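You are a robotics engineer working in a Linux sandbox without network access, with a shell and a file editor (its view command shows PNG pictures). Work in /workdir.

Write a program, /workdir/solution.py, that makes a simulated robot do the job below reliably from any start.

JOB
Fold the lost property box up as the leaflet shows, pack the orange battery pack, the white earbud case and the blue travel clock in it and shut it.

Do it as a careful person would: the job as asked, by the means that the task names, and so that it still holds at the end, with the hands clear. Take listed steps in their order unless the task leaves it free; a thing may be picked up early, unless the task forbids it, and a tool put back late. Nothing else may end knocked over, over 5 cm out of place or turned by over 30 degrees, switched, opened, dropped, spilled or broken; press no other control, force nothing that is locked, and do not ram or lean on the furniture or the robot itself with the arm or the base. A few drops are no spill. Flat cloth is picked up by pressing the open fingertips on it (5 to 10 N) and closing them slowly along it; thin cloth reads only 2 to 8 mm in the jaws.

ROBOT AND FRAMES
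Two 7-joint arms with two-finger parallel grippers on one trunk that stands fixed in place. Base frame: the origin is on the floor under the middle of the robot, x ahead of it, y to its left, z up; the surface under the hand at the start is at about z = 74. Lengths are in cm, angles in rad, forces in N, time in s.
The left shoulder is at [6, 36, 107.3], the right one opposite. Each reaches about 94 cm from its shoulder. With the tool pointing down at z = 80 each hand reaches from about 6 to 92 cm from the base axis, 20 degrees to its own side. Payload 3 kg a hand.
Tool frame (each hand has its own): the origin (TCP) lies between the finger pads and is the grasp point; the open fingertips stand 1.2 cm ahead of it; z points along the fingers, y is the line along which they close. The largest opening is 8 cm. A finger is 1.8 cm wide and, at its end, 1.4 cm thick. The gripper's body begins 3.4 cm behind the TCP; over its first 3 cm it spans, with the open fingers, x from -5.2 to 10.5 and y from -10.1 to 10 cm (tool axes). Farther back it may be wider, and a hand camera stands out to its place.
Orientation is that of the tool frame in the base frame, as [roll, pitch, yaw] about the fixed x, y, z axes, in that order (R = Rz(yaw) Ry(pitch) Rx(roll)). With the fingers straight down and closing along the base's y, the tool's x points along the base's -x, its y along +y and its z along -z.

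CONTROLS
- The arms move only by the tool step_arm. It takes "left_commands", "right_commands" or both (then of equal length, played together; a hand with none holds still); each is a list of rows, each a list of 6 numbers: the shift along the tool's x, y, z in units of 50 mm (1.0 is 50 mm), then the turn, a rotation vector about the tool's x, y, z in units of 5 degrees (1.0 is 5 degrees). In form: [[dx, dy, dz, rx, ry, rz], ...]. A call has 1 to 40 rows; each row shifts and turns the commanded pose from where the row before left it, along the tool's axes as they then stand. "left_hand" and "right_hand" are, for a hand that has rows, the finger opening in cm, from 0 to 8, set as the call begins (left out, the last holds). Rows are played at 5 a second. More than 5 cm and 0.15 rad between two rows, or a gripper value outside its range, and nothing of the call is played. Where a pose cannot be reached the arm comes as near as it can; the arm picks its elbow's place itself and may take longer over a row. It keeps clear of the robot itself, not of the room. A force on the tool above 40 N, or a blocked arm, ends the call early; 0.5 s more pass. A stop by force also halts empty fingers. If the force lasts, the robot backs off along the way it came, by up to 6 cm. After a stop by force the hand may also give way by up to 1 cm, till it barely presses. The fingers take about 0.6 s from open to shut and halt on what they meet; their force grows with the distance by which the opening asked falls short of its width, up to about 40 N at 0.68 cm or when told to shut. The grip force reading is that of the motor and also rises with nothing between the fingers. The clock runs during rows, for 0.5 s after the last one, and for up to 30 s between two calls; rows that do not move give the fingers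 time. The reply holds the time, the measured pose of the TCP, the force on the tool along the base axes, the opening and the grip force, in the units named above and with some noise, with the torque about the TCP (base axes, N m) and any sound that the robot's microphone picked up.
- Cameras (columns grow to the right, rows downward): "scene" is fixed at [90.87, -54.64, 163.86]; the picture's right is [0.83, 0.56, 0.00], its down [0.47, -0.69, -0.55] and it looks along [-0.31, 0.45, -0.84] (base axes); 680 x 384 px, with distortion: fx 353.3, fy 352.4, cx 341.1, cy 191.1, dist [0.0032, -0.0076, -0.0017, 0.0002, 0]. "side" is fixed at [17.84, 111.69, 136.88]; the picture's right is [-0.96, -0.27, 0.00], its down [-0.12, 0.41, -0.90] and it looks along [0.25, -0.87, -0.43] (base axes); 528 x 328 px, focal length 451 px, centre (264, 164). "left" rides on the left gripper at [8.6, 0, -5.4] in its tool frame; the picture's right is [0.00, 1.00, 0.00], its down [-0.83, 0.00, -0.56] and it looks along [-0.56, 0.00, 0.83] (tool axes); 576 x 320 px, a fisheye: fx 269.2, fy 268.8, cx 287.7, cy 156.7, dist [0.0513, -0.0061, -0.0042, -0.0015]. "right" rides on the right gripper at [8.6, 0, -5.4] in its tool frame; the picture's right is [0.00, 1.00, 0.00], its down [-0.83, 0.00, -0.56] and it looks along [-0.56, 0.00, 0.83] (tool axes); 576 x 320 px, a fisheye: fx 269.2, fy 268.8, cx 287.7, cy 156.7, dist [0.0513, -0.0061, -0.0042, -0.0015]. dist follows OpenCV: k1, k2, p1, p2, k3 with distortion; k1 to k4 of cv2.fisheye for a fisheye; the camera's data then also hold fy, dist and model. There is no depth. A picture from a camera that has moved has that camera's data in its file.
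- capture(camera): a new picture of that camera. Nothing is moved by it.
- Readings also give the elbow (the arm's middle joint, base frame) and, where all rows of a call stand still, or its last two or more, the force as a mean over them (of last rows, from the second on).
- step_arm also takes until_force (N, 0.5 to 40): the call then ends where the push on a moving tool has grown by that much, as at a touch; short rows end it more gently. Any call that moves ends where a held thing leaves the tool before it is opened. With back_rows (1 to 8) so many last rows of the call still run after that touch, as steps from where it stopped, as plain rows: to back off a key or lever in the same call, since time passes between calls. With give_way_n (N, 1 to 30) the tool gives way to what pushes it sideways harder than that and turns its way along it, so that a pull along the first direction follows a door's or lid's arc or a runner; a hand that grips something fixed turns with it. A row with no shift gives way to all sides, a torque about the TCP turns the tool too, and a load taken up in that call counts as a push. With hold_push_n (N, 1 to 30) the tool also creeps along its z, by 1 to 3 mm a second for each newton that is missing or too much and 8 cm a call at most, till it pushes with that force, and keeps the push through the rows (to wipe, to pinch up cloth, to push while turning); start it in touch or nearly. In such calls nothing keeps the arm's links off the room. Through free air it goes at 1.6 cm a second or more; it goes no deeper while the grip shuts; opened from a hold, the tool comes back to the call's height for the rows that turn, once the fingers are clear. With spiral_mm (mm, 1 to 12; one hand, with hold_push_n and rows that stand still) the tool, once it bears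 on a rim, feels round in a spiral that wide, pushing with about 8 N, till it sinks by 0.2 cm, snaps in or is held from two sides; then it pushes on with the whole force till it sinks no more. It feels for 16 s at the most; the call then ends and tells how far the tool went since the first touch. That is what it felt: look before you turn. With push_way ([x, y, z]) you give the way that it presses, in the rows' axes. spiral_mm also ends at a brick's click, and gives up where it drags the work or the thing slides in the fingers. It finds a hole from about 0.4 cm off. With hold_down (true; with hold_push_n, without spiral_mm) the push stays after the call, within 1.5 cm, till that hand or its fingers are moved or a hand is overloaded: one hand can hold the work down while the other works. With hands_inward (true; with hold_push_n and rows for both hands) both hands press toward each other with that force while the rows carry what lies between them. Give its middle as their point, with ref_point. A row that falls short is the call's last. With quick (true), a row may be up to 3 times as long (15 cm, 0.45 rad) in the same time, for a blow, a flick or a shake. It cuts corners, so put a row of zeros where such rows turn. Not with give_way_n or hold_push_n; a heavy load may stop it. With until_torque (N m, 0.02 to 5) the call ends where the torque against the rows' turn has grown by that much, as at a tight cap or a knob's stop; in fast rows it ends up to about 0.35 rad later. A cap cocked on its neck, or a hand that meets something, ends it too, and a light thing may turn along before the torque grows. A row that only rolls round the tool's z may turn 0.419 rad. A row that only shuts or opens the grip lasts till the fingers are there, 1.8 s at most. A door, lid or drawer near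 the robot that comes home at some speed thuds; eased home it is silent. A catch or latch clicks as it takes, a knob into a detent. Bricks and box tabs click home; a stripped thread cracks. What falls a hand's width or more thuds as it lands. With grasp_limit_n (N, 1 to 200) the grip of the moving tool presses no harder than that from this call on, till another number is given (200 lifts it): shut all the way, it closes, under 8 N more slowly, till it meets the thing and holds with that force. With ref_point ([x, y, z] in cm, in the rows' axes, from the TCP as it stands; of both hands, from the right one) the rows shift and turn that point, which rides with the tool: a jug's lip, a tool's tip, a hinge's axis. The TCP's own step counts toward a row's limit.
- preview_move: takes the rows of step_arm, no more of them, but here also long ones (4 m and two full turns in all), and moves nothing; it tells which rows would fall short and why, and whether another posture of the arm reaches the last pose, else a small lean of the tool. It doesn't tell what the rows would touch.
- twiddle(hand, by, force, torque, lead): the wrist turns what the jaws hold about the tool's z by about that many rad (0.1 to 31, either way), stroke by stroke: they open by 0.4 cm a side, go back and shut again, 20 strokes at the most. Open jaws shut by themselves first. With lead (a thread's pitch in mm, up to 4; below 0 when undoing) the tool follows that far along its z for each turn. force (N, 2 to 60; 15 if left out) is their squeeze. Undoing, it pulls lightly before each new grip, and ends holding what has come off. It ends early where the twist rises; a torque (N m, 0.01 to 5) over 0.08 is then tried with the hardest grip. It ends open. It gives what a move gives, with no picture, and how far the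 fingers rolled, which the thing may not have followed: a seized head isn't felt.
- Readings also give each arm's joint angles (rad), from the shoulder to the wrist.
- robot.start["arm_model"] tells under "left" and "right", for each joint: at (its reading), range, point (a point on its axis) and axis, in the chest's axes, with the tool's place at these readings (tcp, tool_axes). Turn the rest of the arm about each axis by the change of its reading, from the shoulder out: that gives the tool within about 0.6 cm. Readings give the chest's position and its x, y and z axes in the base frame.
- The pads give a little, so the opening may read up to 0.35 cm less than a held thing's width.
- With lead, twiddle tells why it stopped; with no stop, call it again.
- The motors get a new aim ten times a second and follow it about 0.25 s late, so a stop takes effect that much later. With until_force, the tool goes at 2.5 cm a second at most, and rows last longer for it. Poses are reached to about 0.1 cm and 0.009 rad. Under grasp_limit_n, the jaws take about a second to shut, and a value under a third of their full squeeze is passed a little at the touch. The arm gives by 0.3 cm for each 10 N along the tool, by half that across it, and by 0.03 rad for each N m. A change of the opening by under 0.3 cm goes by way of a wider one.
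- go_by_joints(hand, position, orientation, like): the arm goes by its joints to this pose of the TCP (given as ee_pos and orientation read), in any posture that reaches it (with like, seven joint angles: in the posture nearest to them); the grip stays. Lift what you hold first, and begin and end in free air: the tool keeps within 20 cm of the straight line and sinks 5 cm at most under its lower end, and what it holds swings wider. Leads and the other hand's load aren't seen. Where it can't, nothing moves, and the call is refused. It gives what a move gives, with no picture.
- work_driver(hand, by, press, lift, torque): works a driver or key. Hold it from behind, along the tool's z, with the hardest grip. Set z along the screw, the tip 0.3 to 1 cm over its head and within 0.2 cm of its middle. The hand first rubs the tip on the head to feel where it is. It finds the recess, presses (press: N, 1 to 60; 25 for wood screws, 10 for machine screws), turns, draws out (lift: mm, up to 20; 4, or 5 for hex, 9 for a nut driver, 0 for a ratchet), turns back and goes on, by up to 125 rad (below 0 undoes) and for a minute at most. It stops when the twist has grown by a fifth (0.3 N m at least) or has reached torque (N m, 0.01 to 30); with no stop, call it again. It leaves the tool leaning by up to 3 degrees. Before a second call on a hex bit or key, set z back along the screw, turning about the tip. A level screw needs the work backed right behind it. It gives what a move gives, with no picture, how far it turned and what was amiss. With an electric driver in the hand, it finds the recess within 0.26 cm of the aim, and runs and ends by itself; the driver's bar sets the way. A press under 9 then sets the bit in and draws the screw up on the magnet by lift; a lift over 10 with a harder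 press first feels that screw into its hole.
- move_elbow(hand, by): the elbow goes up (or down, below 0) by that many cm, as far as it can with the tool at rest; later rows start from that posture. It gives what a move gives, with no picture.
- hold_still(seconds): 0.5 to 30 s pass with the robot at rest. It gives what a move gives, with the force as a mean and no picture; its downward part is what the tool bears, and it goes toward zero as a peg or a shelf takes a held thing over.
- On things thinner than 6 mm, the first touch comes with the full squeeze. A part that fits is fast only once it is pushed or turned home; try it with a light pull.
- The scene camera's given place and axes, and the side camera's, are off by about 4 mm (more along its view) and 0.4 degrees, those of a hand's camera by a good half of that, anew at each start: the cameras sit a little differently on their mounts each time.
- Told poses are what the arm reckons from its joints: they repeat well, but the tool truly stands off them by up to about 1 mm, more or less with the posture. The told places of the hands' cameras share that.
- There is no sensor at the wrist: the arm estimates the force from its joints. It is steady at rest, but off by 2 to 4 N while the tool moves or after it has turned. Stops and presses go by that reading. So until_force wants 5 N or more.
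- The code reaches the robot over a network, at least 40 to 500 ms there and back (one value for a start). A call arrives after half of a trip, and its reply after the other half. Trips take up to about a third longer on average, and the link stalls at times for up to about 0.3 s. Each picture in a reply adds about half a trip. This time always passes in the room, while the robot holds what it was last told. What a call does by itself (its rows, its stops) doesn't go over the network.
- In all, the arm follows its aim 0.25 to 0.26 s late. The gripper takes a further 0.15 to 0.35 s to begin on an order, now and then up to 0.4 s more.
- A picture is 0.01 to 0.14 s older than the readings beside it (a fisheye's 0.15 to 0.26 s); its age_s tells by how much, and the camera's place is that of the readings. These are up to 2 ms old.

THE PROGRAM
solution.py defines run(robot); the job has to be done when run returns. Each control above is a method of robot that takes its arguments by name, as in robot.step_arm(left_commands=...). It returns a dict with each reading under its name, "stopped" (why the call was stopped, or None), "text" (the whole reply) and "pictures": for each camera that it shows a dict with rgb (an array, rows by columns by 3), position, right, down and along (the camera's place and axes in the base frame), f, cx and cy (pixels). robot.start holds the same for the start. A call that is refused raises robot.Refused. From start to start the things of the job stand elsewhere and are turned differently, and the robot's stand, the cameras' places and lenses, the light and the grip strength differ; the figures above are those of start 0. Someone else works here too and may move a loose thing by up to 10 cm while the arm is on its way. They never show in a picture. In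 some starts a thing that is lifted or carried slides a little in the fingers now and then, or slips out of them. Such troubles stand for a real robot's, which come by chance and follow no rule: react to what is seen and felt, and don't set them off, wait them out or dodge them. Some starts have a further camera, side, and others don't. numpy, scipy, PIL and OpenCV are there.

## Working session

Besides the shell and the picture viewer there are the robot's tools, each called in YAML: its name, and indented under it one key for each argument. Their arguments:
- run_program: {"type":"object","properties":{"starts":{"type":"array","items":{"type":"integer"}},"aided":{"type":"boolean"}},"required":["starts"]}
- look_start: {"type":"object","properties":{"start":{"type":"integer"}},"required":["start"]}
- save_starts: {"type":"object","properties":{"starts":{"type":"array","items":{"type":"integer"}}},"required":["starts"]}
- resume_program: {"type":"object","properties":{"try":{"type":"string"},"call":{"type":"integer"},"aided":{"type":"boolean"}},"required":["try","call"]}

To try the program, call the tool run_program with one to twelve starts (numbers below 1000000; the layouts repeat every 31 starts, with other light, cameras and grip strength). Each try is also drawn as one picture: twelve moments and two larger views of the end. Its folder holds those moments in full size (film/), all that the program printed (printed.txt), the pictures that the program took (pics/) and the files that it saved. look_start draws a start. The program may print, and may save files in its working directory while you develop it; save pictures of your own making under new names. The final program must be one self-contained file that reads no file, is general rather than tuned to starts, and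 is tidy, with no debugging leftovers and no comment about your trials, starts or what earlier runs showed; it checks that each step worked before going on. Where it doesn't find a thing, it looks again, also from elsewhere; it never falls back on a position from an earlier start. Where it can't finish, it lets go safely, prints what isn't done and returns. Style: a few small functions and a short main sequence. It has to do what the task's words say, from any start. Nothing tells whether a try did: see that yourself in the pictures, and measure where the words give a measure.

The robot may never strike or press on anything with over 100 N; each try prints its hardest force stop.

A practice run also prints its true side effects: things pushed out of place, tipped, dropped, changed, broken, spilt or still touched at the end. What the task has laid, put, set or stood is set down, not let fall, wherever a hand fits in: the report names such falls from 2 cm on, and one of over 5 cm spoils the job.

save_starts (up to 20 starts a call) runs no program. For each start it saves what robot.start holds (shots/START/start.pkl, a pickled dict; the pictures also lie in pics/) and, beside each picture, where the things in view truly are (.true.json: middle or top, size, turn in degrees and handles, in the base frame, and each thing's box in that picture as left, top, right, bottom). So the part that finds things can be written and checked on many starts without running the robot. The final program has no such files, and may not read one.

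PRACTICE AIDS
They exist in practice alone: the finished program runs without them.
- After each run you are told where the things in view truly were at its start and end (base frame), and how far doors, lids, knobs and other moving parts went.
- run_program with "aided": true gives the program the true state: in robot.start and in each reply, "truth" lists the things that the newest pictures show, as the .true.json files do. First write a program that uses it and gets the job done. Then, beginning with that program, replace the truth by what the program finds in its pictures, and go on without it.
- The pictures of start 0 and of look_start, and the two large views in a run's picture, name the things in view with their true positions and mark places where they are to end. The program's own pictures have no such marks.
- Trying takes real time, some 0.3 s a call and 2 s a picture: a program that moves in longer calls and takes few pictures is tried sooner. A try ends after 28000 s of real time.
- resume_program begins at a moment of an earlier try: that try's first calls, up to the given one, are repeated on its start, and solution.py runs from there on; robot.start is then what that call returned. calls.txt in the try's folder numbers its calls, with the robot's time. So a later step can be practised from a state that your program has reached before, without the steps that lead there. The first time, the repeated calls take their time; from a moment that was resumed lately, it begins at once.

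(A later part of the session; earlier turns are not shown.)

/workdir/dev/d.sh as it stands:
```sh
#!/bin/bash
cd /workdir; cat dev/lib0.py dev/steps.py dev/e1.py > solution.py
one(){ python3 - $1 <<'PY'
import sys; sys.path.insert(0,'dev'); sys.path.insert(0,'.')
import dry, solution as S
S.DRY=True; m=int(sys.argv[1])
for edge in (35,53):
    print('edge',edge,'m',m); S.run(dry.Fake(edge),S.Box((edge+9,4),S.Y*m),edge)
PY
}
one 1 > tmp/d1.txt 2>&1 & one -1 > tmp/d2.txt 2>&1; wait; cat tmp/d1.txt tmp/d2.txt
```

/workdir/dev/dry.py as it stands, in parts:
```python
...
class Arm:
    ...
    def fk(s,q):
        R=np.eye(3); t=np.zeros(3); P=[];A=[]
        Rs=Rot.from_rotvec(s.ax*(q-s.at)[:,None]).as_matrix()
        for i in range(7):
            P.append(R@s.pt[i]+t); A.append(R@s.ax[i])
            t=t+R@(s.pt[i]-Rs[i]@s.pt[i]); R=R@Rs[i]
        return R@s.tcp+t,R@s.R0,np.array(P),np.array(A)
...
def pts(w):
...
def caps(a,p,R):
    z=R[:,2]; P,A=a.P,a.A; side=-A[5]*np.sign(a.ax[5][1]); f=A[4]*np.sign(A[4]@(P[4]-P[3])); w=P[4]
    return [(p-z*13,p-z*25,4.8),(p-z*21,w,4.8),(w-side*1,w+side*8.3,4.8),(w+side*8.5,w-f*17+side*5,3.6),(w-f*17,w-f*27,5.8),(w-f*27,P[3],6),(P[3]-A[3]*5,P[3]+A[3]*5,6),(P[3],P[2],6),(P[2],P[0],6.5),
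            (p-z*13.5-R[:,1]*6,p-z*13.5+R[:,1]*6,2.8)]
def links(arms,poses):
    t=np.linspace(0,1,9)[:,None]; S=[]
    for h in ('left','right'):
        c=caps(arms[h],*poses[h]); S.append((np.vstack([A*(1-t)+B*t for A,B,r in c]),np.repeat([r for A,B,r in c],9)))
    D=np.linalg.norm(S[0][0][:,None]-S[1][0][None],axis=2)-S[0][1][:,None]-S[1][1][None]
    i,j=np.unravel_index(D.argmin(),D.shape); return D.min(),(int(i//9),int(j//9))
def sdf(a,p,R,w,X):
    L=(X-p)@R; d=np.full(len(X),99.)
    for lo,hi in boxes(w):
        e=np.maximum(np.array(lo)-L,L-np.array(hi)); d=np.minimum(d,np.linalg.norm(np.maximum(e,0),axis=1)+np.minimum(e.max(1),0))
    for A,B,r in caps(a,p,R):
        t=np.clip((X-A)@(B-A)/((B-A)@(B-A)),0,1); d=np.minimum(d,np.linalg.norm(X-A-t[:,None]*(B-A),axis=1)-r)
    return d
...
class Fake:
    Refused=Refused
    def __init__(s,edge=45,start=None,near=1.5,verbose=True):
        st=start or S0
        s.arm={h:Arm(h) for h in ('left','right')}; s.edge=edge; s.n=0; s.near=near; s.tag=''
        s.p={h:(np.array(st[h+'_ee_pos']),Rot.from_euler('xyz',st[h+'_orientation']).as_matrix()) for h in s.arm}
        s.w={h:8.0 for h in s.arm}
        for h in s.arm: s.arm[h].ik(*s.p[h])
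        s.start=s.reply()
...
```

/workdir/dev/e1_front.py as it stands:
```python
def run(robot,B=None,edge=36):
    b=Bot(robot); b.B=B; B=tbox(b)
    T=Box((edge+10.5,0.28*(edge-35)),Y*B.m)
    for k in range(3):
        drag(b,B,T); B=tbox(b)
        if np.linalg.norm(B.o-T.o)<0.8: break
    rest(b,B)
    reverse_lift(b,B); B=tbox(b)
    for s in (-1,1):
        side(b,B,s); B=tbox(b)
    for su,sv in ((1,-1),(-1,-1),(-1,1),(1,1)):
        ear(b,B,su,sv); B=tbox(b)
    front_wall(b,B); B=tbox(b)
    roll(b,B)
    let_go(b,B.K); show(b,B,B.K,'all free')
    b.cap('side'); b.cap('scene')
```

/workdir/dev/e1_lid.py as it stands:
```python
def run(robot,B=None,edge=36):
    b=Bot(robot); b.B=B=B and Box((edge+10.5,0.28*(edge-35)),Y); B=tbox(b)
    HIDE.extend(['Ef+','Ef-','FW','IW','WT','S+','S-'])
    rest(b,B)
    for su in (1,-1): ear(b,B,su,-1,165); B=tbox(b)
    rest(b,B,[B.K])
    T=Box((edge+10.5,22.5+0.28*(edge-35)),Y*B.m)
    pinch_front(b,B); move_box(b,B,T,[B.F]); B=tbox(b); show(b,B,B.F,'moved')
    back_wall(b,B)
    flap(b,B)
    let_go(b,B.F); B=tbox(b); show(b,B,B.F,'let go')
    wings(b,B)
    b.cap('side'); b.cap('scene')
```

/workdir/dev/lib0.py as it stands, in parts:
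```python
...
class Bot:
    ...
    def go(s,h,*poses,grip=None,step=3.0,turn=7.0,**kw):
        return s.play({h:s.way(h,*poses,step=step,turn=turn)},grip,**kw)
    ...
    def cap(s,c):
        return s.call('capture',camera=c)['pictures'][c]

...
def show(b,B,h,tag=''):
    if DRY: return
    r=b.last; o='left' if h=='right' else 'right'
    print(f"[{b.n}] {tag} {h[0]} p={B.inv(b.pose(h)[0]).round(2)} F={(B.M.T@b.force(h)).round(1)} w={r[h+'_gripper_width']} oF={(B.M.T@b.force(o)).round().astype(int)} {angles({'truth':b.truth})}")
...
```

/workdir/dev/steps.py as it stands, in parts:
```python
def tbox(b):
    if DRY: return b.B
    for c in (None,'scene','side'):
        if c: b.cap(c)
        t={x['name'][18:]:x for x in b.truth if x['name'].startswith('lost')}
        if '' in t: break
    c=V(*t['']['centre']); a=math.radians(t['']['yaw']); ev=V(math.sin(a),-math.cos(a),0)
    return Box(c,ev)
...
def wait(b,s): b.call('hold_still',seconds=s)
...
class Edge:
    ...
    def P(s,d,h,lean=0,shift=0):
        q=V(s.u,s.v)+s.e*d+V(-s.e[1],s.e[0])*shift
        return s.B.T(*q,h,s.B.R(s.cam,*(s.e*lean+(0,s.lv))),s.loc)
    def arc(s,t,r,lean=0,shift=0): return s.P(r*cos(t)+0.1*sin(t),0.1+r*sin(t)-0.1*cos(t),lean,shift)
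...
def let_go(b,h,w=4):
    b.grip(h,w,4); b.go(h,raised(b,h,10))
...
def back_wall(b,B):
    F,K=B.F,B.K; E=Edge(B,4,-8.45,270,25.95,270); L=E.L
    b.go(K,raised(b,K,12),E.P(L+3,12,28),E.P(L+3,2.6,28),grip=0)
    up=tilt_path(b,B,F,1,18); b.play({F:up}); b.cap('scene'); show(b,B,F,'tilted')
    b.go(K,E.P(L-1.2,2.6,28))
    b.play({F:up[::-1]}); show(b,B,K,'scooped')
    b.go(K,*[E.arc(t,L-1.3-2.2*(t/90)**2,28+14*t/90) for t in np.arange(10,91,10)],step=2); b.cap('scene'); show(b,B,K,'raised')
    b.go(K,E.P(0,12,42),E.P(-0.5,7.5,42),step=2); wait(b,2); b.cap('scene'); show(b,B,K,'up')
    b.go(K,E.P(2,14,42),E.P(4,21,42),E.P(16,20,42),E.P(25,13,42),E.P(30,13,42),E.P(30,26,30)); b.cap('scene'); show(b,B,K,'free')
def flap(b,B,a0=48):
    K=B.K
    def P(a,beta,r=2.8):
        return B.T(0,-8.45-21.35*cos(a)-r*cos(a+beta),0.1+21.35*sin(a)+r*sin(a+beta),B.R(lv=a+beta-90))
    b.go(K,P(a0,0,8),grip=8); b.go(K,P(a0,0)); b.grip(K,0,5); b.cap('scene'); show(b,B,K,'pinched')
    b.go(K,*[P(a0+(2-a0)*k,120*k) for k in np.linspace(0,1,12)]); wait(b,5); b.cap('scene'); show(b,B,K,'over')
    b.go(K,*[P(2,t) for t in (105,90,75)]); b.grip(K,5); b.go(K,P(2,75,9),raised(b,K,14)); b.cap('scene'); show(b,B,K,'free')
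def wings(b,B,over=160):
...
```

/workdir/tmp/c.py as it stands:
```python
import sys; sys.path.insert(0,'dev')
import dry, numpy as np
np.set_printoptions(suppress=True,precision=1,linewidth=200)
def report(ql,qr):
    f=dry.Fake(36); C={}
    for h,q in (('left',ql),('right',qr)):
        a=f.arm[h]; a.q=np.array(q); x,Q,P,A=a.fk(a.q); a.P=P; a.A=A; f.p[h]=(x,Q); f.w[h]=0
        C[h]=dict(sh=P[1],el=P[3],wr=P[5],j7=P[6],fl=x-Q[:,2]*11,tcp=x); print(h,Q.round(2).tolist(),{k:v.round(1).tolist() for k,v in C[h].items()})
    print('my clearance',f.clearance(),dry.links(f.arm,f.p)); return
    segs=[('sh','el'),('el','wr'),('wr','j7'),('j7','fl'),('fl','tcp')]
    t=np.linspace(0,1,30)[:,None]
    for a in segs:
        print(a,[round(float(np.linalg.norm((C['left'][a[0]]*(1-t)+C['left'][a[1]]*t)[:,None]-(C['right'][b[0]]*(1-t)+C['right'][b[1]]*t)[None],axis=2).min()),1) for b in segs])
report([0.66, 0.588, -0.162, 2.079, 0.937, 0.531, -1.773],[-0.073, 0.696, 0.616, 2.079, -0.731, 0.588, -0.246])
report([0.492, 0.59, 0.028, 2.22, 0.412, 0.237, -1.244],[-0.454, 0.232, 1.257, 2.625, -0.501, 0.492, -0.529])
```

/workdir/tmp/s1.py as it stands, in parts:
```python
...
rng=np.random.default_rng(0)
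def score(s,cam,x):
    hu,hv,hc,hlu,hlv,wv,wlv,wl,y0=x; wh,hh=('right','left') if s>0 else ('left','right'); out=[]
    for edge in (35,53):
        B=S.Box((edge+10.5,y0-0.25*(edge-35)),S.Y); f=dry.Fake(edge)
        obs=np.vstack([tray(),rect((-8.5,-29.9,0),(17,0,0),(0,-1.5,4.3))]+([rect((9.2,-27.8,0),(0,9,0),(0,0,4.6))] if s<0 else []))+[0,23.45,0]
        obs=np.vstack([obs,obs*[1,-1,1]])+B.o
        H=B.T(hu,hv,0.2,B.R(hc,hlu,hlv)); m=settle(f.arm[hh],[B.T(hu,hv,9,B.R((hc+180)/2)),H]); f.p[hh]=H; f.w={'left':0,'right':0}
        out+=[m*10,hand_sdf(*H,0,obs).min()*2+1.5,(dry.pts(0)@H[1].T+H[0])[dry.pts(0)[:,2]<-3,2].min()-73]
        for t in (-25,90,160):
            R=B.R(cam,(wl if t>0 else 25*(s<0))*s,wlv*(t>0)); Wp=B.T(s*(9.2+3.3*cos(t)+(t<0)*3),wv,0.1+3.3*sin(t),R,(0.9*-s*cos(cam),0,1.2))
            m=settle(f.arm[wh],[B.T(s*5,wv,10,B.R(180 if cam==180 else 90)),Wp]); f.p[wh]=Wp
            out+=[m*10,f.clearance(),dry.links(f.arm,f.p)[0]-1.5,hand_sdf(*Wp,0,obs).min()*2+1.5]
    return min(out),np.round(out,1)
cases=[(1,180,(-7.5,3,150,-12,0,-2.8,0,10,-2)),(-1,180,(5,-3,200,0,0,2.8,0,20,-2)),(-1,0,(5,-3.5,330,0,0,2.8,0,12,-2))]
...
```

run_program:
  starts: [0]
  aided: true

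```text
start 0: the program ran to its end; ended at 453 s after 170 calls; force stops 0; side effects: parcel lid is still touched; picture: runs/026_start0/film.png
truly, at the start (base frame, cm): lost property box middle [49.7, 7.9, 74.1], turned -168.0 degrees; orange battery pack middle [46.3, -35.9, 75.0], turned 118.0 degrees; lost property box inside top [49.7, 7.7, 74.2], turned -168.0 degrees; white earbud case middle [62.0, -49.9, 75.1], turned -145.0 degrees; blue travel clock middle [64.1, 34.8, 74.9], turned 67.0 degrees; lost property box front wall middle [47.4, 18.7, 74.1], turned to -0.0 degrees (shut 90.0, open 0.0); lost property box wall top middle [46.8, 21.5, 74.1], turned to -0.0 degrees (shut 90.0, open 0.0); lost property box inner wall middle [46.2, 24.2, 74.1], turned to -0.0 degrees (shut 90.0, open 0.0); lost property box left front ear middle [59.3, 21.3, 74.1], turned to -0.0 degrees (shut 90.0, open 0.0); lost property box right front ear middle [35.5, 16.2, 74.1], turned to -0.0 degrees (shut 90.0, open 0.0); lost property box left side middle [61.6, 10.4, 74.1], turned to 0.0 degrees (shut 90.0, open 0.0); lost property box right side middle [37.8, 5.3, 74.1], turned to 0.0 degrees (shut 90.0, open 0.0); lost property box lid flap middle [56.4, -23.5, 74.1], turned to 0.0 degrees (shut 90.0, open 0.0); lost property box back wall middle [52.0, -3.0, 74.1], turned to -0.0 degrees (shut 90.0, open 0.0); lost property box left back ear middle [63.9, -0.3, 74.1], turned to 0.0 degrees (shut 90.0, open 0.0); lost property box right back ear middle [40.1, -5.5, 74.1], turned to 0.0 degrees (shut 90.0, open 0.0)
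truly, at the end (base frame, cm): lost property box middle [37.3, 25.8, 76.5], turned -154.0 degrees; orange battery pack middle [43.8, -39.1, 75.0], turned 161.0 degrees; lost property box inside top [37.4, 25.7, 76.6], turned -154.0 degrees; white earbud case middle [62.0, -49.9, 75.1], turned -145.0 degrees; blue travel clock middle [64.1, 34.8, 74.9], turned 67.0 degrees; lost property box left lid wing middle [57.0, 11.2, 74.1], turned to 1.0 degrees (shut 90.0, open 0.0); lost property box lid middle [46.7, 6.6, 74.1], turned to -0.0 degrees (shut 90.0, open 0.0); lost property box lid flap middle [51.2, -2.7, 74.1], turned to 0.2 degrees (shut 90.0, open 0.0); lost property box right lid wing middle [36.7, 1.3, 74.1], turned to 1.2 degrees (shut 90.0, open 0.0); lost property box right back ear middle [34.9, 15.2, 76.7], turned to 92.4 degrees (shut 90.0, open 0.0); lost property box back wall middle [42.0, 16.2, 74.1], turned to 16.6 degrees (shut 90.0, open 0.0); lost property box right side middle [29.0, 21.0, 79.0], turned to 90.0 degrees (shut 90.0, open 0.0); lost property box left back ear middle [47.2, 21.1, 76.7], turned to 90.8 degrees (shut 90.0, open 0.0); lost property box right front ear middle [28.2, 29.4, 81.3], turned to 89.6 degrees (shut 90.0, open 0.0); lost property box left side middle [46.3, 29.3, 79.0], turned to 89.9 degrees (shut 90.0, open 0.0); lost property box wall top middle [34.5, 31.6, 83.9], turned to 84.2 degrees (shut 90.0, open 0.0)
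truly, parts that move: lost property box front wall turns from 90 (shut) to 0 (open) degrees: -0 at the start, -0 to 90.6 on the way, 89.5 at the end; lost property box wall top turns from 90 (shut) to 0 (open) degrees: -0 at the start, -0 to 99.5 on the way, 84.2 at the end; lost property box inner wall turns from 90 (shut) to 0 (open) degrees: -0 at the start, -0 to 105.4 on the way, 95 at the end; lost property box left front ear turns from 90 (shut) to 0 (open) degrees: -0 at the start, -52 to 144.1 on the way, 89.6 at the end; lost property box right front ear turns from 90 (shut) to 0 (open) degrees: -0 at the start, -49.1 to 141.6 on the way, 89.6 at the end; lost property box left side turns from 90 (shut) to 0 (open) degrees: 0 at the start, -0.1 to 155.8 on the way, 89.9 at the end; lost property box right side turns from 90 (shut) to 0 (open) degrees: 0 at the start, 0 to 155.6 on the way, 90 at the end; lost property box lid flap turns from 90 (shut) to 0 (open) degrees: 0 at the start, -25.2 to 1.2 on the way, 0.2 at the end
[94] free l p=[ 7.   18.51 10.07] F=[ 2.7  0.8 -2.1] w=0.0 oF=[1 2 4] Eb+=92 Eb-=93 Ef+=88 Ef-=82 FW=47 S+=90 box=46.9,-1.0,179
[111] shut l p=[-1.    8.28  3.18] F=[-1.4 -0.4 -1.5] w=0.63 oF=[2 1 4] Eb+=92 Eb-=93 Ef+=90 Ef-=90 FW=90 IW=105 S+=90 S-=90 WT=75 box=47.0,-1.0,179
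[113] free l p=[-1.    8.23  9.95] F=[ 0.1  1.2 -2.1] w=3.03 oF=[ 2 -1  4] Eb+=92 Eb-=93 Ef+=90 Ef-=90 FW=90 IW=96 S+=90 S-=90 WT=83 box=46.9,-1.1,179
[115] all free r p=[ 9.66 -6.24 10.06] F=[ 1.  -0.9  2.3] w=3.96 oF=[-1  1 -1] Eb+=92 Eb-=93 Ef+=90 Ef-=90 FW=90 IW=96 S+=90 S-=90 WT=83 box=46.9,-1.1,179
[120] moved l p=[4.09 8.29 4.23] F=[-0.4  1.  -3.1] w=0.63 oF=[ 2 -1 -1] Eb+=92 Eb-=93 box=46.5,22.1,180
[123] tilted l p=[2.13 8.21 8.3 ] F=[-1.6  1.3 -2.1] w=0.63 oF=[1 1 2] Eb+=92 box=46.0,22.1,180,z77.2,t18
[125] scooped r p=[  3.92 -34.57   3.25] F=[ 1.3 -0.1  2.8] w=0.0 oF=[-2  1 -1] Eb+=92 LID=5 box=46.5,22.3,179
[128] raised r p=[  3.77 -10.05  22.81] F=[0.5 1.6 4.9] w=0.0 oF=[-3  2 -1] Eb+=91 LID=13 box=46.5,22.2,180
[131] up r p=[ 4.3  -9.84  8.22] F=[ -2.1 -10.6  15.1] w=0.0 oF=[-2  9 -2] BW=41 Eb+=91 Eb-=93 LID=90 box=46.6,22.5,-179
[133] free r p=[  3.98 -39.23  26.37] F=[2.  1.5 3.5] w=0.0 oF=[-1  1 -1] BW=31 Eb+=91 Eb-=93 FL=-25 box=46.5,22.2,-180
[137] pinched r p=[  0.05 -25.42  18.88] F=[ 1.8  0.  -0.1] w=0.0 oF=[ 0  0 -1] Eb+=91 FL=-25 LID=48 box=46.5,22.2,180
[140] over r p=[ -0.05 -27.72   4.25] F=[ 0.8 -0.8 -0.8] w=0.0 oF=[-1  0 -1] BW=39 Eb+=91 Eb-=93 LID=60 box=46.5,22.2,180
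[144] free r p=[  0.   -30.7   14.02] F=[-0.1  1.  -0.4] w=5.04 oF=[ 0  0 -1] BW=33 Eb+=91 FL=-24 LID=50 box=46.5,22.2,180
[146] let go l p=[4.06 8.3  9.99] F=[-1.3  0.3 -2.6] w=4.02 oF=[ 1 -1  1] Eb+=91 FL=-24 LID=50 box=46.5,22.2,180
[153] reverse l p=[-9.42  2.   14.67] F=[ 3.9 -0.7  0.3] w=0.0 oF=[-8 -4 24] BW=18 Eb+=91 Eb-=92 FL=-24 LID=20 box=37.3,25.6,-153,z76.6,t17
[156] free l p=[-18.03   1.96   9.01] F=[ 3.2 -1.4 -1.1] w=0.0 oF=[3 0 2] BW=17 Eb+=91 Eb-=92 FL=-24 LID=23 box=37.1,26.0,-153
[164] over r p=[ 7.16 -2.9   2.32] F=[ 0.3 -1.2  0.6] w=0.0 oF=[ 1  9 25] BW=17 Eb+=91 Eb-=92 box=37.3,25.7,-154,z76.5,t17
[165]    free r p=[13.28 -2.9  10.21] F=[3.6 1.8 0.1] w=0.0 oF=[ 2  9 24] BW=17 Eb+=91 Eb-=92 box=37.3,25.7,-154,z76.5,t17
  !![170] left hand out of reach, approached as far as the arm can: row 2 (row 2: the arm would meet the other arm; short by 0.6 cm and 0.105 rad)
   q [0.642, -0.014, 0.251, 2.749, -0.009, 0.408, -0.723] [0.058, 0.934, 0.668, 1.794, -0.82, 0.709, -2.068]
```

```bash
cd /workdir
cp dev/e1.py dev/e1_front.py; python3 - <<'E'
s=open('dev/steps.py').read()
a=s.index("    b.go(K,*[E.arc(t,L-1.3-2.2"); b=s.index("def flap(")
s=s[:a]+'''    arc=lambda t: E.arc(t,L-1.3-1.2*(t/90),28+14*t/90)
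    b.go(K,*[arc(t) for t in np.linspace(10,98,10)],step=2); wait(b,2); look(b); show(b,B,K,'raised')
    b.go(K,*[arc(t) for t in np.linspace(98,25,8)],E.P(30,11,35),E.P(30,26,30),step=2); look(b); show(b,B,K,'free')
'''+s[b:]
s=s.replace("b.cap('scene'); show(b,B,K","look(b); show(b,B,K")
s+='''def look(b):
    if DRY: return
    t={}
    for c in ('side','scene'):
        b.cap(c); t.update({x['name']:x for x in b.truth})
    b.truth=list(t.values())
'''
open('dev/steps.py','w').write(s)
E
cat > dev/e1.py <<'E'
def run(robot,B=None,edge=36):
    b=Bot(robot); b.B=B; B=tbox(b)
    HIDE.extend(['Ef+','Ef-','FW','IW','WT','S+','S-','Eb+','Eb-'])
    back_wall(b,B)
    flap(b,B,42)
    let_go(b,B.F); B=tbox(b); look(b); show(b,B,B.F,'let go')
    wings(b,B)
    look(b); show(b,B,B.F,'end')
E
cat dev/lib0.py dev/steps.py dev/e1.py > solution.py; echo 'report([0.642, -0.014, 0.251, 2.749, -0.009, 0.408, -0.723],[0.058, 0.934, 0.668, 1.794, -0.82, 0.709, -2.068])' >> tmp/c.py; python3 tmp/c.py | tail -3
```

```text
left [[0.05, 1.0, 0.0], [1.0, -0.05, 0.01], [0.01, 0.0, -1.0]] {'sh': [6.0, 36.0, 107.3], 'el': [10.8, 29.8, 139.0], 'wr': [25.2, 12.2, 107.0], 'j7': [30.7, 5.4, 96.3], 'fl': [30.7, 5.4, 97.3], 'tcp': [30.7, 5.4, 86.3]}
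right [[0.99, 0.1, -0.01], [0.1, -0.99, 0.02], [-0.01, -0.02, -1.0]] {'sh': [6.0, -36.0, 107.3], 'el': [34.9, -29.2, 120.9], 'wr': [51.4, -3.9, 95.8], 'j7': [54.7, 4.5, 85.3], 'fl': [54.7, 4.5, 86.3], 'tcp': [54.6, 4.7, 75.3]}
my clearance 6.286816662824763 (np.float64(9.14570237627899), (9, 2))
```

resume_program:
  try: "runs/026_start0"
  call: 120
  aided: true

```text
start 0: the program ran to its end; ended at 463 s after 58 calls; force stops 0; side effects: parcel lid is still touched; parcel right dust is still touched; picture: runs/027_start0/film.png
truly, at the start (base frame, cm): lost property box middle [49.7, 7.9, 74.1], turned -168.0 degrees; orange battery pack middle [46.3, -35.9, 75.0], turned 118.0 degrees; lost property box inside top [49.7, 7.7, 74.2], turned -168.0 degrees; white earbud case middle [62.0, -49.9, 75.1], turned -145.0 degrees; blue travel clock middle [64.1, 34.8, 74.9], turned 67.0 degrees; lost property box front wall middle [47.4, 18.7, 74.1], turned to -0.0 degrees (shut 90.0, open 0.0); lost property box wall top middle [46.8, 21.5, 74.1], turned to -0.0 degrees (shut 90.0, open 0.0); lost property box inner wall middle [46.2, 24.2, 74.1], turned to -0.0 degrees (shut 90.0, open 0.0); lost property box left front ear middle [59.3, 21.3, 74.1], turned to -0.0 degrees (shut 90.0, open 0.0); lost property box right front ear middle [35.5, 16.2, 74.1], turned to -0.0 degrees (shut 90.0, open 0.0); lost property box left side middle [61.6, 10.4, 74.1], turned to 0.0 degrees (shut 90.0, open 0.0); lost property box right side middle [37.8, 5.3, 74.1], turned to 0.0 degrees (shut 90.0, open 0.0); lost property box lid flap middle [56.4, -23.5, 74.1], turned to 0.0 degrees (shut 90.0, open 0.0); lost property box back wall middle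 [52.0, -3.0, 74.1], turned to -0.0 degrees (shut 90.0, open 0.0); lost property box left back ear middle [63.9, -0.3, 74.1], turned to 0.0 degrees (shut 90.0, open 0.0); lost property box right back ear middle [40.1, -5.5, 74.1], turned to 0.0 degrees (shut 90.0, open 0.0)
truly, at the end (base frame, cm): lost property box middle [47.0, 22.2, 74.2], turned 179.0 degrees; orange battery pack middle [43.8, -39.1, 75.0], turned 161.0 degrees; lost property box inside top [47.0, 22.1, 74.3], turned 179.0 degrees; white earbud case middle [62.0, -49.9, 75.1], turned -145.0 degrees; blue travel clock middle [64.1, 34.8, 74.9], turned 67.0 degrees; lost property box right lid wing middle [37.8, 0.2, 76.1], turned to 103.7 degrees (shut 90.0, open 0.0); lost property box left lid wing middle [55.7, -0.1, 76.1], turned to 94.4 degrees (shut 90.0, open 0.0); lost property box lid flap middle [46.5, -8.4, 76.1], turned to 68.7 degrees (shut 90.0, open 0.0); lost property box lid middle [46.6, 0.4, 74.1], turned to 0.0 degrees (shut 90.0, open 0.0); lost property box right back ear middle [40.0, 14.2, 76.7], turned to 93.0 degrees (shut 90.0, open 0.0); lost property box back wall middle [46.8, 11.1, 74.1], turned to 0.4 degrees (shut 90.0, open 0.0); lost property box left back ear middle [53.7, 13.9, 76.7], turned to 91.4 degrees (shut 90.0, open 0.0); lost property box right side middle [37.4, 22.4, 76.8], turned to 90.0 degrees (shut 90.0, open 0.0); lost property box left side middle [56.6, 22.0, 76.8], turned to 89.9 degrees (shut 90.0, open 0.0); lost property box right front ear middle [40.4, 30.5, 76.8], turned to 89.6 degrees (shut 90.0, open 0.0); lost property box inner wall middle [47.1, 30.2, 76.9], turned to 95.0 degrees (shut 90.0, open 0.0)
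truly, parts that move: lost property box front wall turns from 90 (shut) to 0 (open) degrees: -0 at the start, -0 to 90.6 on the way, 89.5 at the end; lost property box wall top turns from 90 (shut) to 0 (open) degrees: -0 at the start, -0 to 99.5 on the way, 84.2 at the end; lost property box inner wall turns from 90 (shut) to 0 (open) degrees: -0 at the start, -0 to 105.4 on the way, 95 at the end; lost property box left front ear turns from 90 (shut) to 0 (open) degrees: -0 at the start, -52 to 144.1 on the way, 89.6 at the end; lost property box right front ear turns from 90 (shut) to 0 (open) degrees: -0 at the start, -49.1 to 141.6 on the way, 89.6 at the end; lost property box left side turns from 90 (shut) to 0 (open) degrees: 0 at the start, -0.1 to 155.8 on the way, 89.9 at the end; lost property box right side turns from 90 (shut) to 0 (open) degrees: 0 at the start, 0 to 155.6 on the way, 90 at the end; lost property box lid flap turns from 90 (shut) to 0 (open) degrees: 0 at the start, -2.4 to 119.2 on the way, 68.7 at the end
[3] tilted l p=[2.15 8.29 8.29] F=[-1.4  1.1 -1.6] w=0.63 oF=[1 1 3] box=46.0,22.1,180,z77.2,t18
[5] scooped r p=[  4.01 -34.58   3.25] F=[ 2.6 -0.4  3.6] w=0.0 oF=[-2  2 -2] LID=5 box=46.5,22.2,180
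[10] raised r p=[ 3.91 -6.75 23.41] F=[ 2.8 -1.1  3.1] w=0.0 oF=[-1  2 -3] LID=22 box=46.5,22.1,-180
[14] free r p=[  3.97 -39.76  26.63] F=[1.6 1.8 3. ] w=0.0 oF=[ 0  0 -2] BW=30 box=46.5,22.1,180
[19] pinched r p=[  0.03 -27.26  17.11] F=[-0.3  0.1 -0.1] w=0.12 oF=[-2  1 -2] FL=-2 LID=9 box=46.5,22.1,180
[23] over r p=[ -0.07 -27.71   4.21] F=[ 1.3 -0.3 -0.4] w=0.12 oF=[-2  2 -2] FL=119 LID=2 box=46.5,22.2,180
[28] free r p=[  0.11 -30.62  14.04] F=[ 0.6 -1.4 -1.4] w=4.98 oF=[ 0  1 -2] FL=69 LID=5 box=46.5,22.1,180
[32] let go l p=[ 4.07  8.31 10.05] F=[-0.2  0.9 -2.6] w=4.02 oF=[ 0 -1 -1] FL=69 LID=5 box=46.5,22.1,180
[39] reverse l p=[-9.34  1.97 14.57] F=[ 2.1  0.1 -1.6] w=0.0 oF=[-5 -4 26] FL=69 W+=39 W-=3 box=49.0,22.1,-180,z80.6,t39
[42] free l p=[-17.95   2.03   8.94] F=[ 5.   1.6 -2.4] w=0.0 oF=[ 1 -1  2] FL=69 LID=3 W+=13 box=46.6,22.2,180
[50] over r p=[ 7.18 -2.88  2.39] F=[ 1.3 -0.2  1.5] w=0.0 oF=[ 0  8 25] FL=69 W+=161 box=46.7,22.1,180,z74.2,t1
[51]    free r p=[13.3  -2.9  10.07] F=[1.  0.2 0.3] w=0.0 oF=[ 0  8 25] FL=69 W+=94 box=46.7,22.1,180,z74.2,t1
  !![58] left hand out of reach, approached as far as the arm can: row 4 (row 4: the arm would meet the other arm; short by 0.5 cm and 0.0 rad)
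   q [0.553, 0.415, 0.093, 2.491, -1.183, 0.009, -1.33] [0.11, 0.681, 0.422, 2.119, -0.586, 0.431, -1.787]
```

```bash
cd /workdir; cat > tmp/c.py <<'E'
import sys; sys.path.insert(0,'dev')
import dry, numpy as np
np.set_printoptions(suppress=True,precision=1,linewidth=200)
fails=[([0.66, 0.588, -0.162, 2.079, 0.937, 0.531, -1.773],[-0.073, 0.696, 0.616, 2.079, -0.731, 0.588, -0.246]),
([0.492, 0.59, 0.028, 2.22, 0.412, 0.237, -1.244],[-0.454, 0.232, 1.257, 2.625, -0.501, 0.492, -0.529]),
([0.642, -0.014, 0.251, 2.749, -0.009, 0.408, -0.723],[0.058, 0.934, 0.668, 1.794, -0.82, 0.709, -2.068]),
([0.553, 0.415, 0.093, 2.491, -1.183, 0.009, -1.33],[0.11, 0.681, 0.422, 2.119, -0.586, 0.431, -1.787])]
for ql,qr in fails:
    f=dry.Fake(36)
    for h,q in (('left',ql),('right',qr)):
        a=f.arm[h]; x,Q,P,A=a.fk(np.array(q)); a.P=P; a.A=A; f.p[h]=(x,Q); f.w[h]=0
    for flip in (1,-1):
        ax=f.arm['right'].ax.copy(); f.arm['right'].ax[5]*=flip
        out=[np.round(dry.links(f.arm,f.p)[0],1),dry.links(f.arm,f.p)[1]]
        for h,o in (('left','right'),('right','left')):
            p,R=f.p[h]; L=dry.pts(0); X=L@R.T+p; d=dry.sdf(f.arm[o],*f.p[o],0,X); out+=[h,d.min().round(1),L[d.argmin()]]
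        print(flip,*out); f.arm['right'].ax=ax
print(f.arm['right'].ax)
E
python3 tmp/c.py; python3 - <<'E'
import cv2,glob,numpy as np
a=cv2.imread('/workdir/start0/pics/000_side.png'); fs=sorted(glob.glob('/workdir/runs/027_start0/pics/*_side.png')); print(fs)
ims=[cv2.imread(f) for f in (fs[1],fs[-1])]; g=sorted(glob.glob('/workdir/runs/027_start0/film/*'))[-1]
b=cv2.imread(g); im=np.hstack([cv2.resize(i,(644,400)) for i in ims]); 
cv2.imwrite('/workdir/tmp/a.png',np.vstack([im,cv2.resize(b[20:270,120:520],(1288,805))]))
E
```

```text
1 0.0 (2, 0) left 2.5 [-5.6 -2.2 -4.2] right 2.6 [-5.6  0.7 -5.5]
-1 0.0 (2, 0) left 2.5 [-5.6 -2.2 -4.2] right 2.6 [-5.6  0.7 -5.5]
1 2.0 (2, 9) left 5.5 [ -3.2 -10.2 -12.6] right -1.0 [ -3.2 -10.2  -9.9]
-1 2.0 (2, 9) left 5.5 [ -3.2 -10.2 -12.6] right -1.0 [ -3.2 -10.2  -9.9]
1 9.1 (9, 2) left 6.3 [-3.2 10.2 -9.9] right 9.3 [-5.6 -2.2 -9.5]
-1 2.3 (9, 2) left -0.9 [-3.2 10.2 -9.9] right 9.3 [-5.6 -2.2 -9.5]
1 8.5 (9, 2) left 2.2 [10.6  1.5 -3.4] right 2.2 [-5.6 -2.2 -8.2]
-1 1.6 (9, 2) left -0.3 [  3.2  10.2 -12.6] right 2.2 [-5.6 -2.2 -8.2]
[[ 0.   0.   1. ]
 [ 0.   1.   0. ]
 [-0.1  0.   1. ]
 [ 0.   1.  -0. ]
 [ 0.8 -0.  -0.6]
 [ 0.   1.  -0. ]
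 [ 0.  -0.  -1. ]]
['/workdir/runs/027_start0/pics/164_side.png', '/workdir/runs/027_start0/pics/168_side.png', '/workdir/runs/027_start0/pics/173_side.png', '/workdir/runs/027_start0/pics/177_side.png', '/workdir/runs/027_start0/pics/182_side.png', '/workdir/runs/027_start0/pics/186_side.png']
```

View /workdir/tmp/a.png

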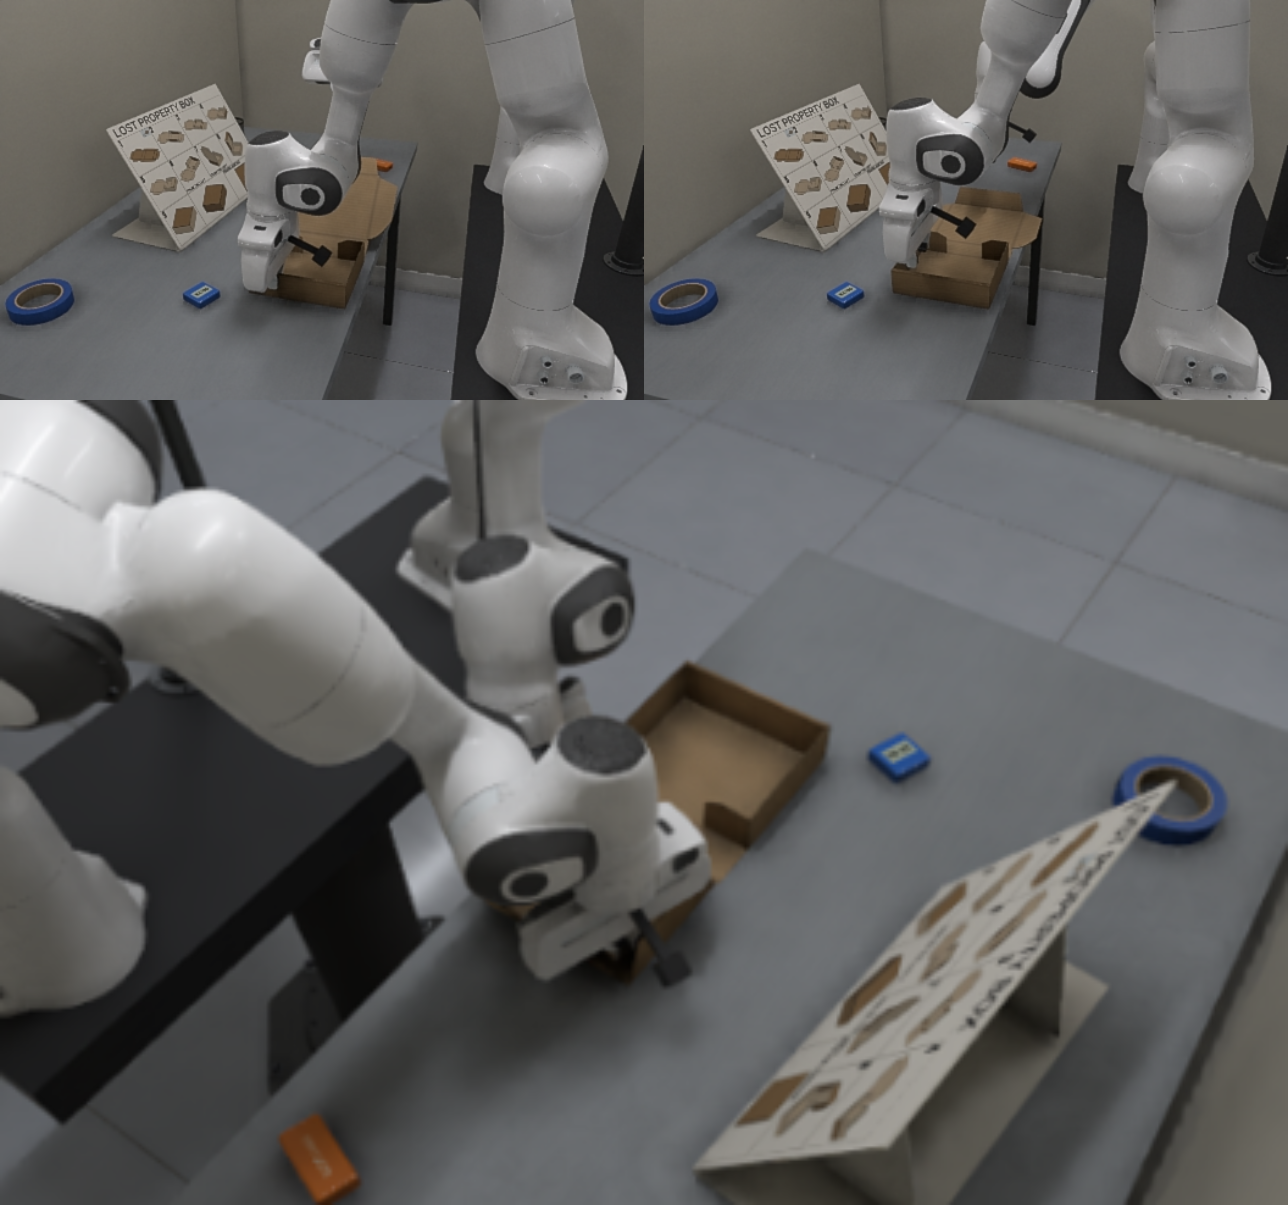

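```bash
cd /workdir
python3 - <<'E'
s=open('dev/dry.py').read()
s=s.replace("side=-A[5]*np.sign(a.ax[5][1])","side=-A[5]*np.sign(a.ax[5][1]*a.pt[0][1])")
s=s.replace(""",(P[2],P[0],6.5),
            (p-z*13.5-R[:,1]*6,p-z*13.5+R[:,1]*6,2.8)]""",",(P[2],P[0],6.5)]")
s=s.replace("LINK=4","LINK=2.5").replace("near=1.5","near=2.0")
open('dev/dry.py','w').write(s)
s=open('tmp/s1.py').read()
s=s.replace("def score(s,cam,x):","def score(s,cam,x,wh):").replace("wh,hh=('right','left') if s>0 else ('left','right')","hh='left' if wh=='right' else 'right'")
s=s.replace("np.vstack([obs,obs*[1,-1,1]])+B.o","obs+B.o").replace("y0-0.25*(edge-35)","y0+(0.25 if (wh=='left')==(s>0) else -0.25)*(edge-35)")
s=s.replace("B.R(180 if cam==180 else 90)","B.R(180 if cam==180 else 90 if wh=='left' else 270)").replace("dry.links(f.arm,f.p)[0]-1.5","dry.links(f.arm,f.p)[0]")
s=s.replace("*2+1.5","*2+2.5")
a=s.index("cases="); s=s[:a]+'''cases=[(-1,0,'left',(6,-4,300,3,-5,2.8,9,15,-2)),(-1,0,'right',(7.5,8,80,3,9,-2.8,-8,15,0)),(-1,180,'right',(7.5,8,80,3,9,-2.8,-8,15,0)),(1,180,'right',(-7.5,8,120,-8,5,-2.8,-5,10,-2))]
s,cam,wh,x=cases[int(sys.argv[1])]; x=np.array(x,float); best=score(s,cam,x,wh)
lo=np.array([-8,-4.8,0,-25,-20,-3,-15,8,-8]); hi=np.array([8,8.7,370,25,20,3,15,25,8])
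for it in range(300):
    y=np.clip(x+rng.normal(size=9)*np.array([1,1,15,3,3,.7,3,2,1.5])*(rng.random(9)<0.4),lo,hi); c=score(s,cam,y,wh)
    if c[0]>best[0]: x,best=y,c
print(s,cam,wh,x.round(1),*best)
'''
open('tmp/s1.py','w').write(s)
E
(python3 tmp/s1.py 0; python3 tmp/s1.py 2) & (python3 tmp/s1.py 1; python3 tmp/s1.py 3); wait; cp dev/e1.py dev/e1_lid.py; cp dev/e1_front.py dev/e1.py; sed -i 's/^one 1 > tmp.*/one 35 > tmp\/d1.txt 2>\&1 \& one 53 > tmp\/d2.txt 2>\&1; wait; cat tmp\/d1.txt tmp\/d2.txt/; s/S.DRY=True; m=int(sys.argv\[1\])/S.DRY=True; m=1/; s/for edge in (35,53):/for edge in (int(sys.argv[1]),):/' dev/d.sh; bash dev/d.sh
```

```text
-1 0 left [  7.   -4.8 280.6   2.6  -6.2   3.    9.6  22.1  -3.7] 2.8223316764403172 [ 8.3  2.8  4.5  6.1  7.6  9.4 15.1  6.6  4.4  7.8  6.   6.4  2.9  5.9  3.9  8.   2.8  4.5  8.6  7.6 12.8 15.1  7.   4.9  6.5  6.   7.   2.9  5.2  3.9]
-1 0 right [ 8.   8.7 99.7  4.4  6.4 -3.  -0.1 18.7 -6.4] 4.205813015027193 [ 9.9  4.2  4.6  4.2  9.5 11.3 10.9  4.4  6.4  9.6  7.6  5.5  4.3  8.1  4.3  7.1  4.2  4.6  7.1  9.5 14.  10.9  8.   6.4  8.2  7.6  8.   4.3  6.5  4.3]
-1 180 right [ 7.1  8.5 98.1  0.4  3.1 -2.8 -2.8 16.1 -3.6] 2.132766730301115 [ 8.9  3.7  5.2  2.1 11.7 14.3 13.9  2.6  3.3  7.4  8.   3.8  2.6  6.2  4.   8.   3.7  5.2  4.2 11.7 13.1 13.9  7.   3.   5.3  8.   7.   2.6  3.8  4. ]
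1 180 right [ -8.    7.3 120.   -8.3   3.   -3.   -1.7  12.6  -3.7] 4.323971255277217 [ 5.1  4.5  4.4  9.4  8.5  8.2  8.4 10.8  7.6  8.2  7.6  9.9  4.6  5.5  4.4  8.9  4.5  4.4  4.3  6.4  6.7  8.4  6.3  7.6  7.8  7.6  7.4  4.6  4.8  4.4]
edge 35 m 1
DRY[109] roll:224 let_go:183 clear=0.66(4,)/5
DRY[110] let_go:183 grip:68 clear=0.66(3,)/4
DRY[142] wings:251 reverse_lift:155 clear=1.50(39,)/40
DRY[144] wings:251 reverse_lift:156 clear=1.50(0,)/32
DRY[158] wings:258 hold:115 clear=1.76(1,)/5
DRY[160] crease:163 under:148 clear=1.52(1,)/20
DRY[161] wings:259 crease:164 clear=0.34(9,)/10
DRY[162] wings:259 crease:168 clear=-0.37(4,)/9
DRY[164] wings:259 crease:170 clear=-0.36(3,)/15
DRY[165] run:290 wings:260 clear=-0.30(0,)/21
edge 53 m 1
DRY[21] fold_side:175 crease:164 clear=0.13(9,)/10
DRY[22] fold_side:175 crease:168 clear=0.04(1,)/9
DRY[24] fold_side:175 crease:170 clear=0.04(4,)/15
DRY[25] run:277 fold_side:176 clear=1.04(0,)/19
DRY[109] roll:224 let_go:183 clear=1.58(4,)/5
DRY[110] let_go:183 grip:68 clear=1.58(3,)/4
DRY[142] wings:251 reverse_lift:155 clear=1.32(39,)/40
DRY[144] wings:251 reverse_lift:156 clear=1.32(0,)/32
DRY[157] wings:258 hold:114 clear=1.30(12,)/13
DRY[158] wings:258 hold:115 clear=-1.38(1,)/5
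DRY[159] wings:258 hold:116 clear=-1.39(3,)/4
DRY[160] crease:163 under:148 clear=-1.39(0,)/20
DRY[161] wings:259 crease:164 links=1.52(9, (0, 2))/10 clear=0.39(9,)/10
DRY[162] wings:259 crease:168 links=0.20(7, (0, 2))/9 clear=-0.24(3,)/9
DRY[164] wings:259 crease:170 links=0.22(0, (0, 2))/15 clear=-0.92(14,)/15
DRY[165] run:290 wings:260 links=1.08(0, (0, 2))/21 clear=-0.51(0,)/21
```

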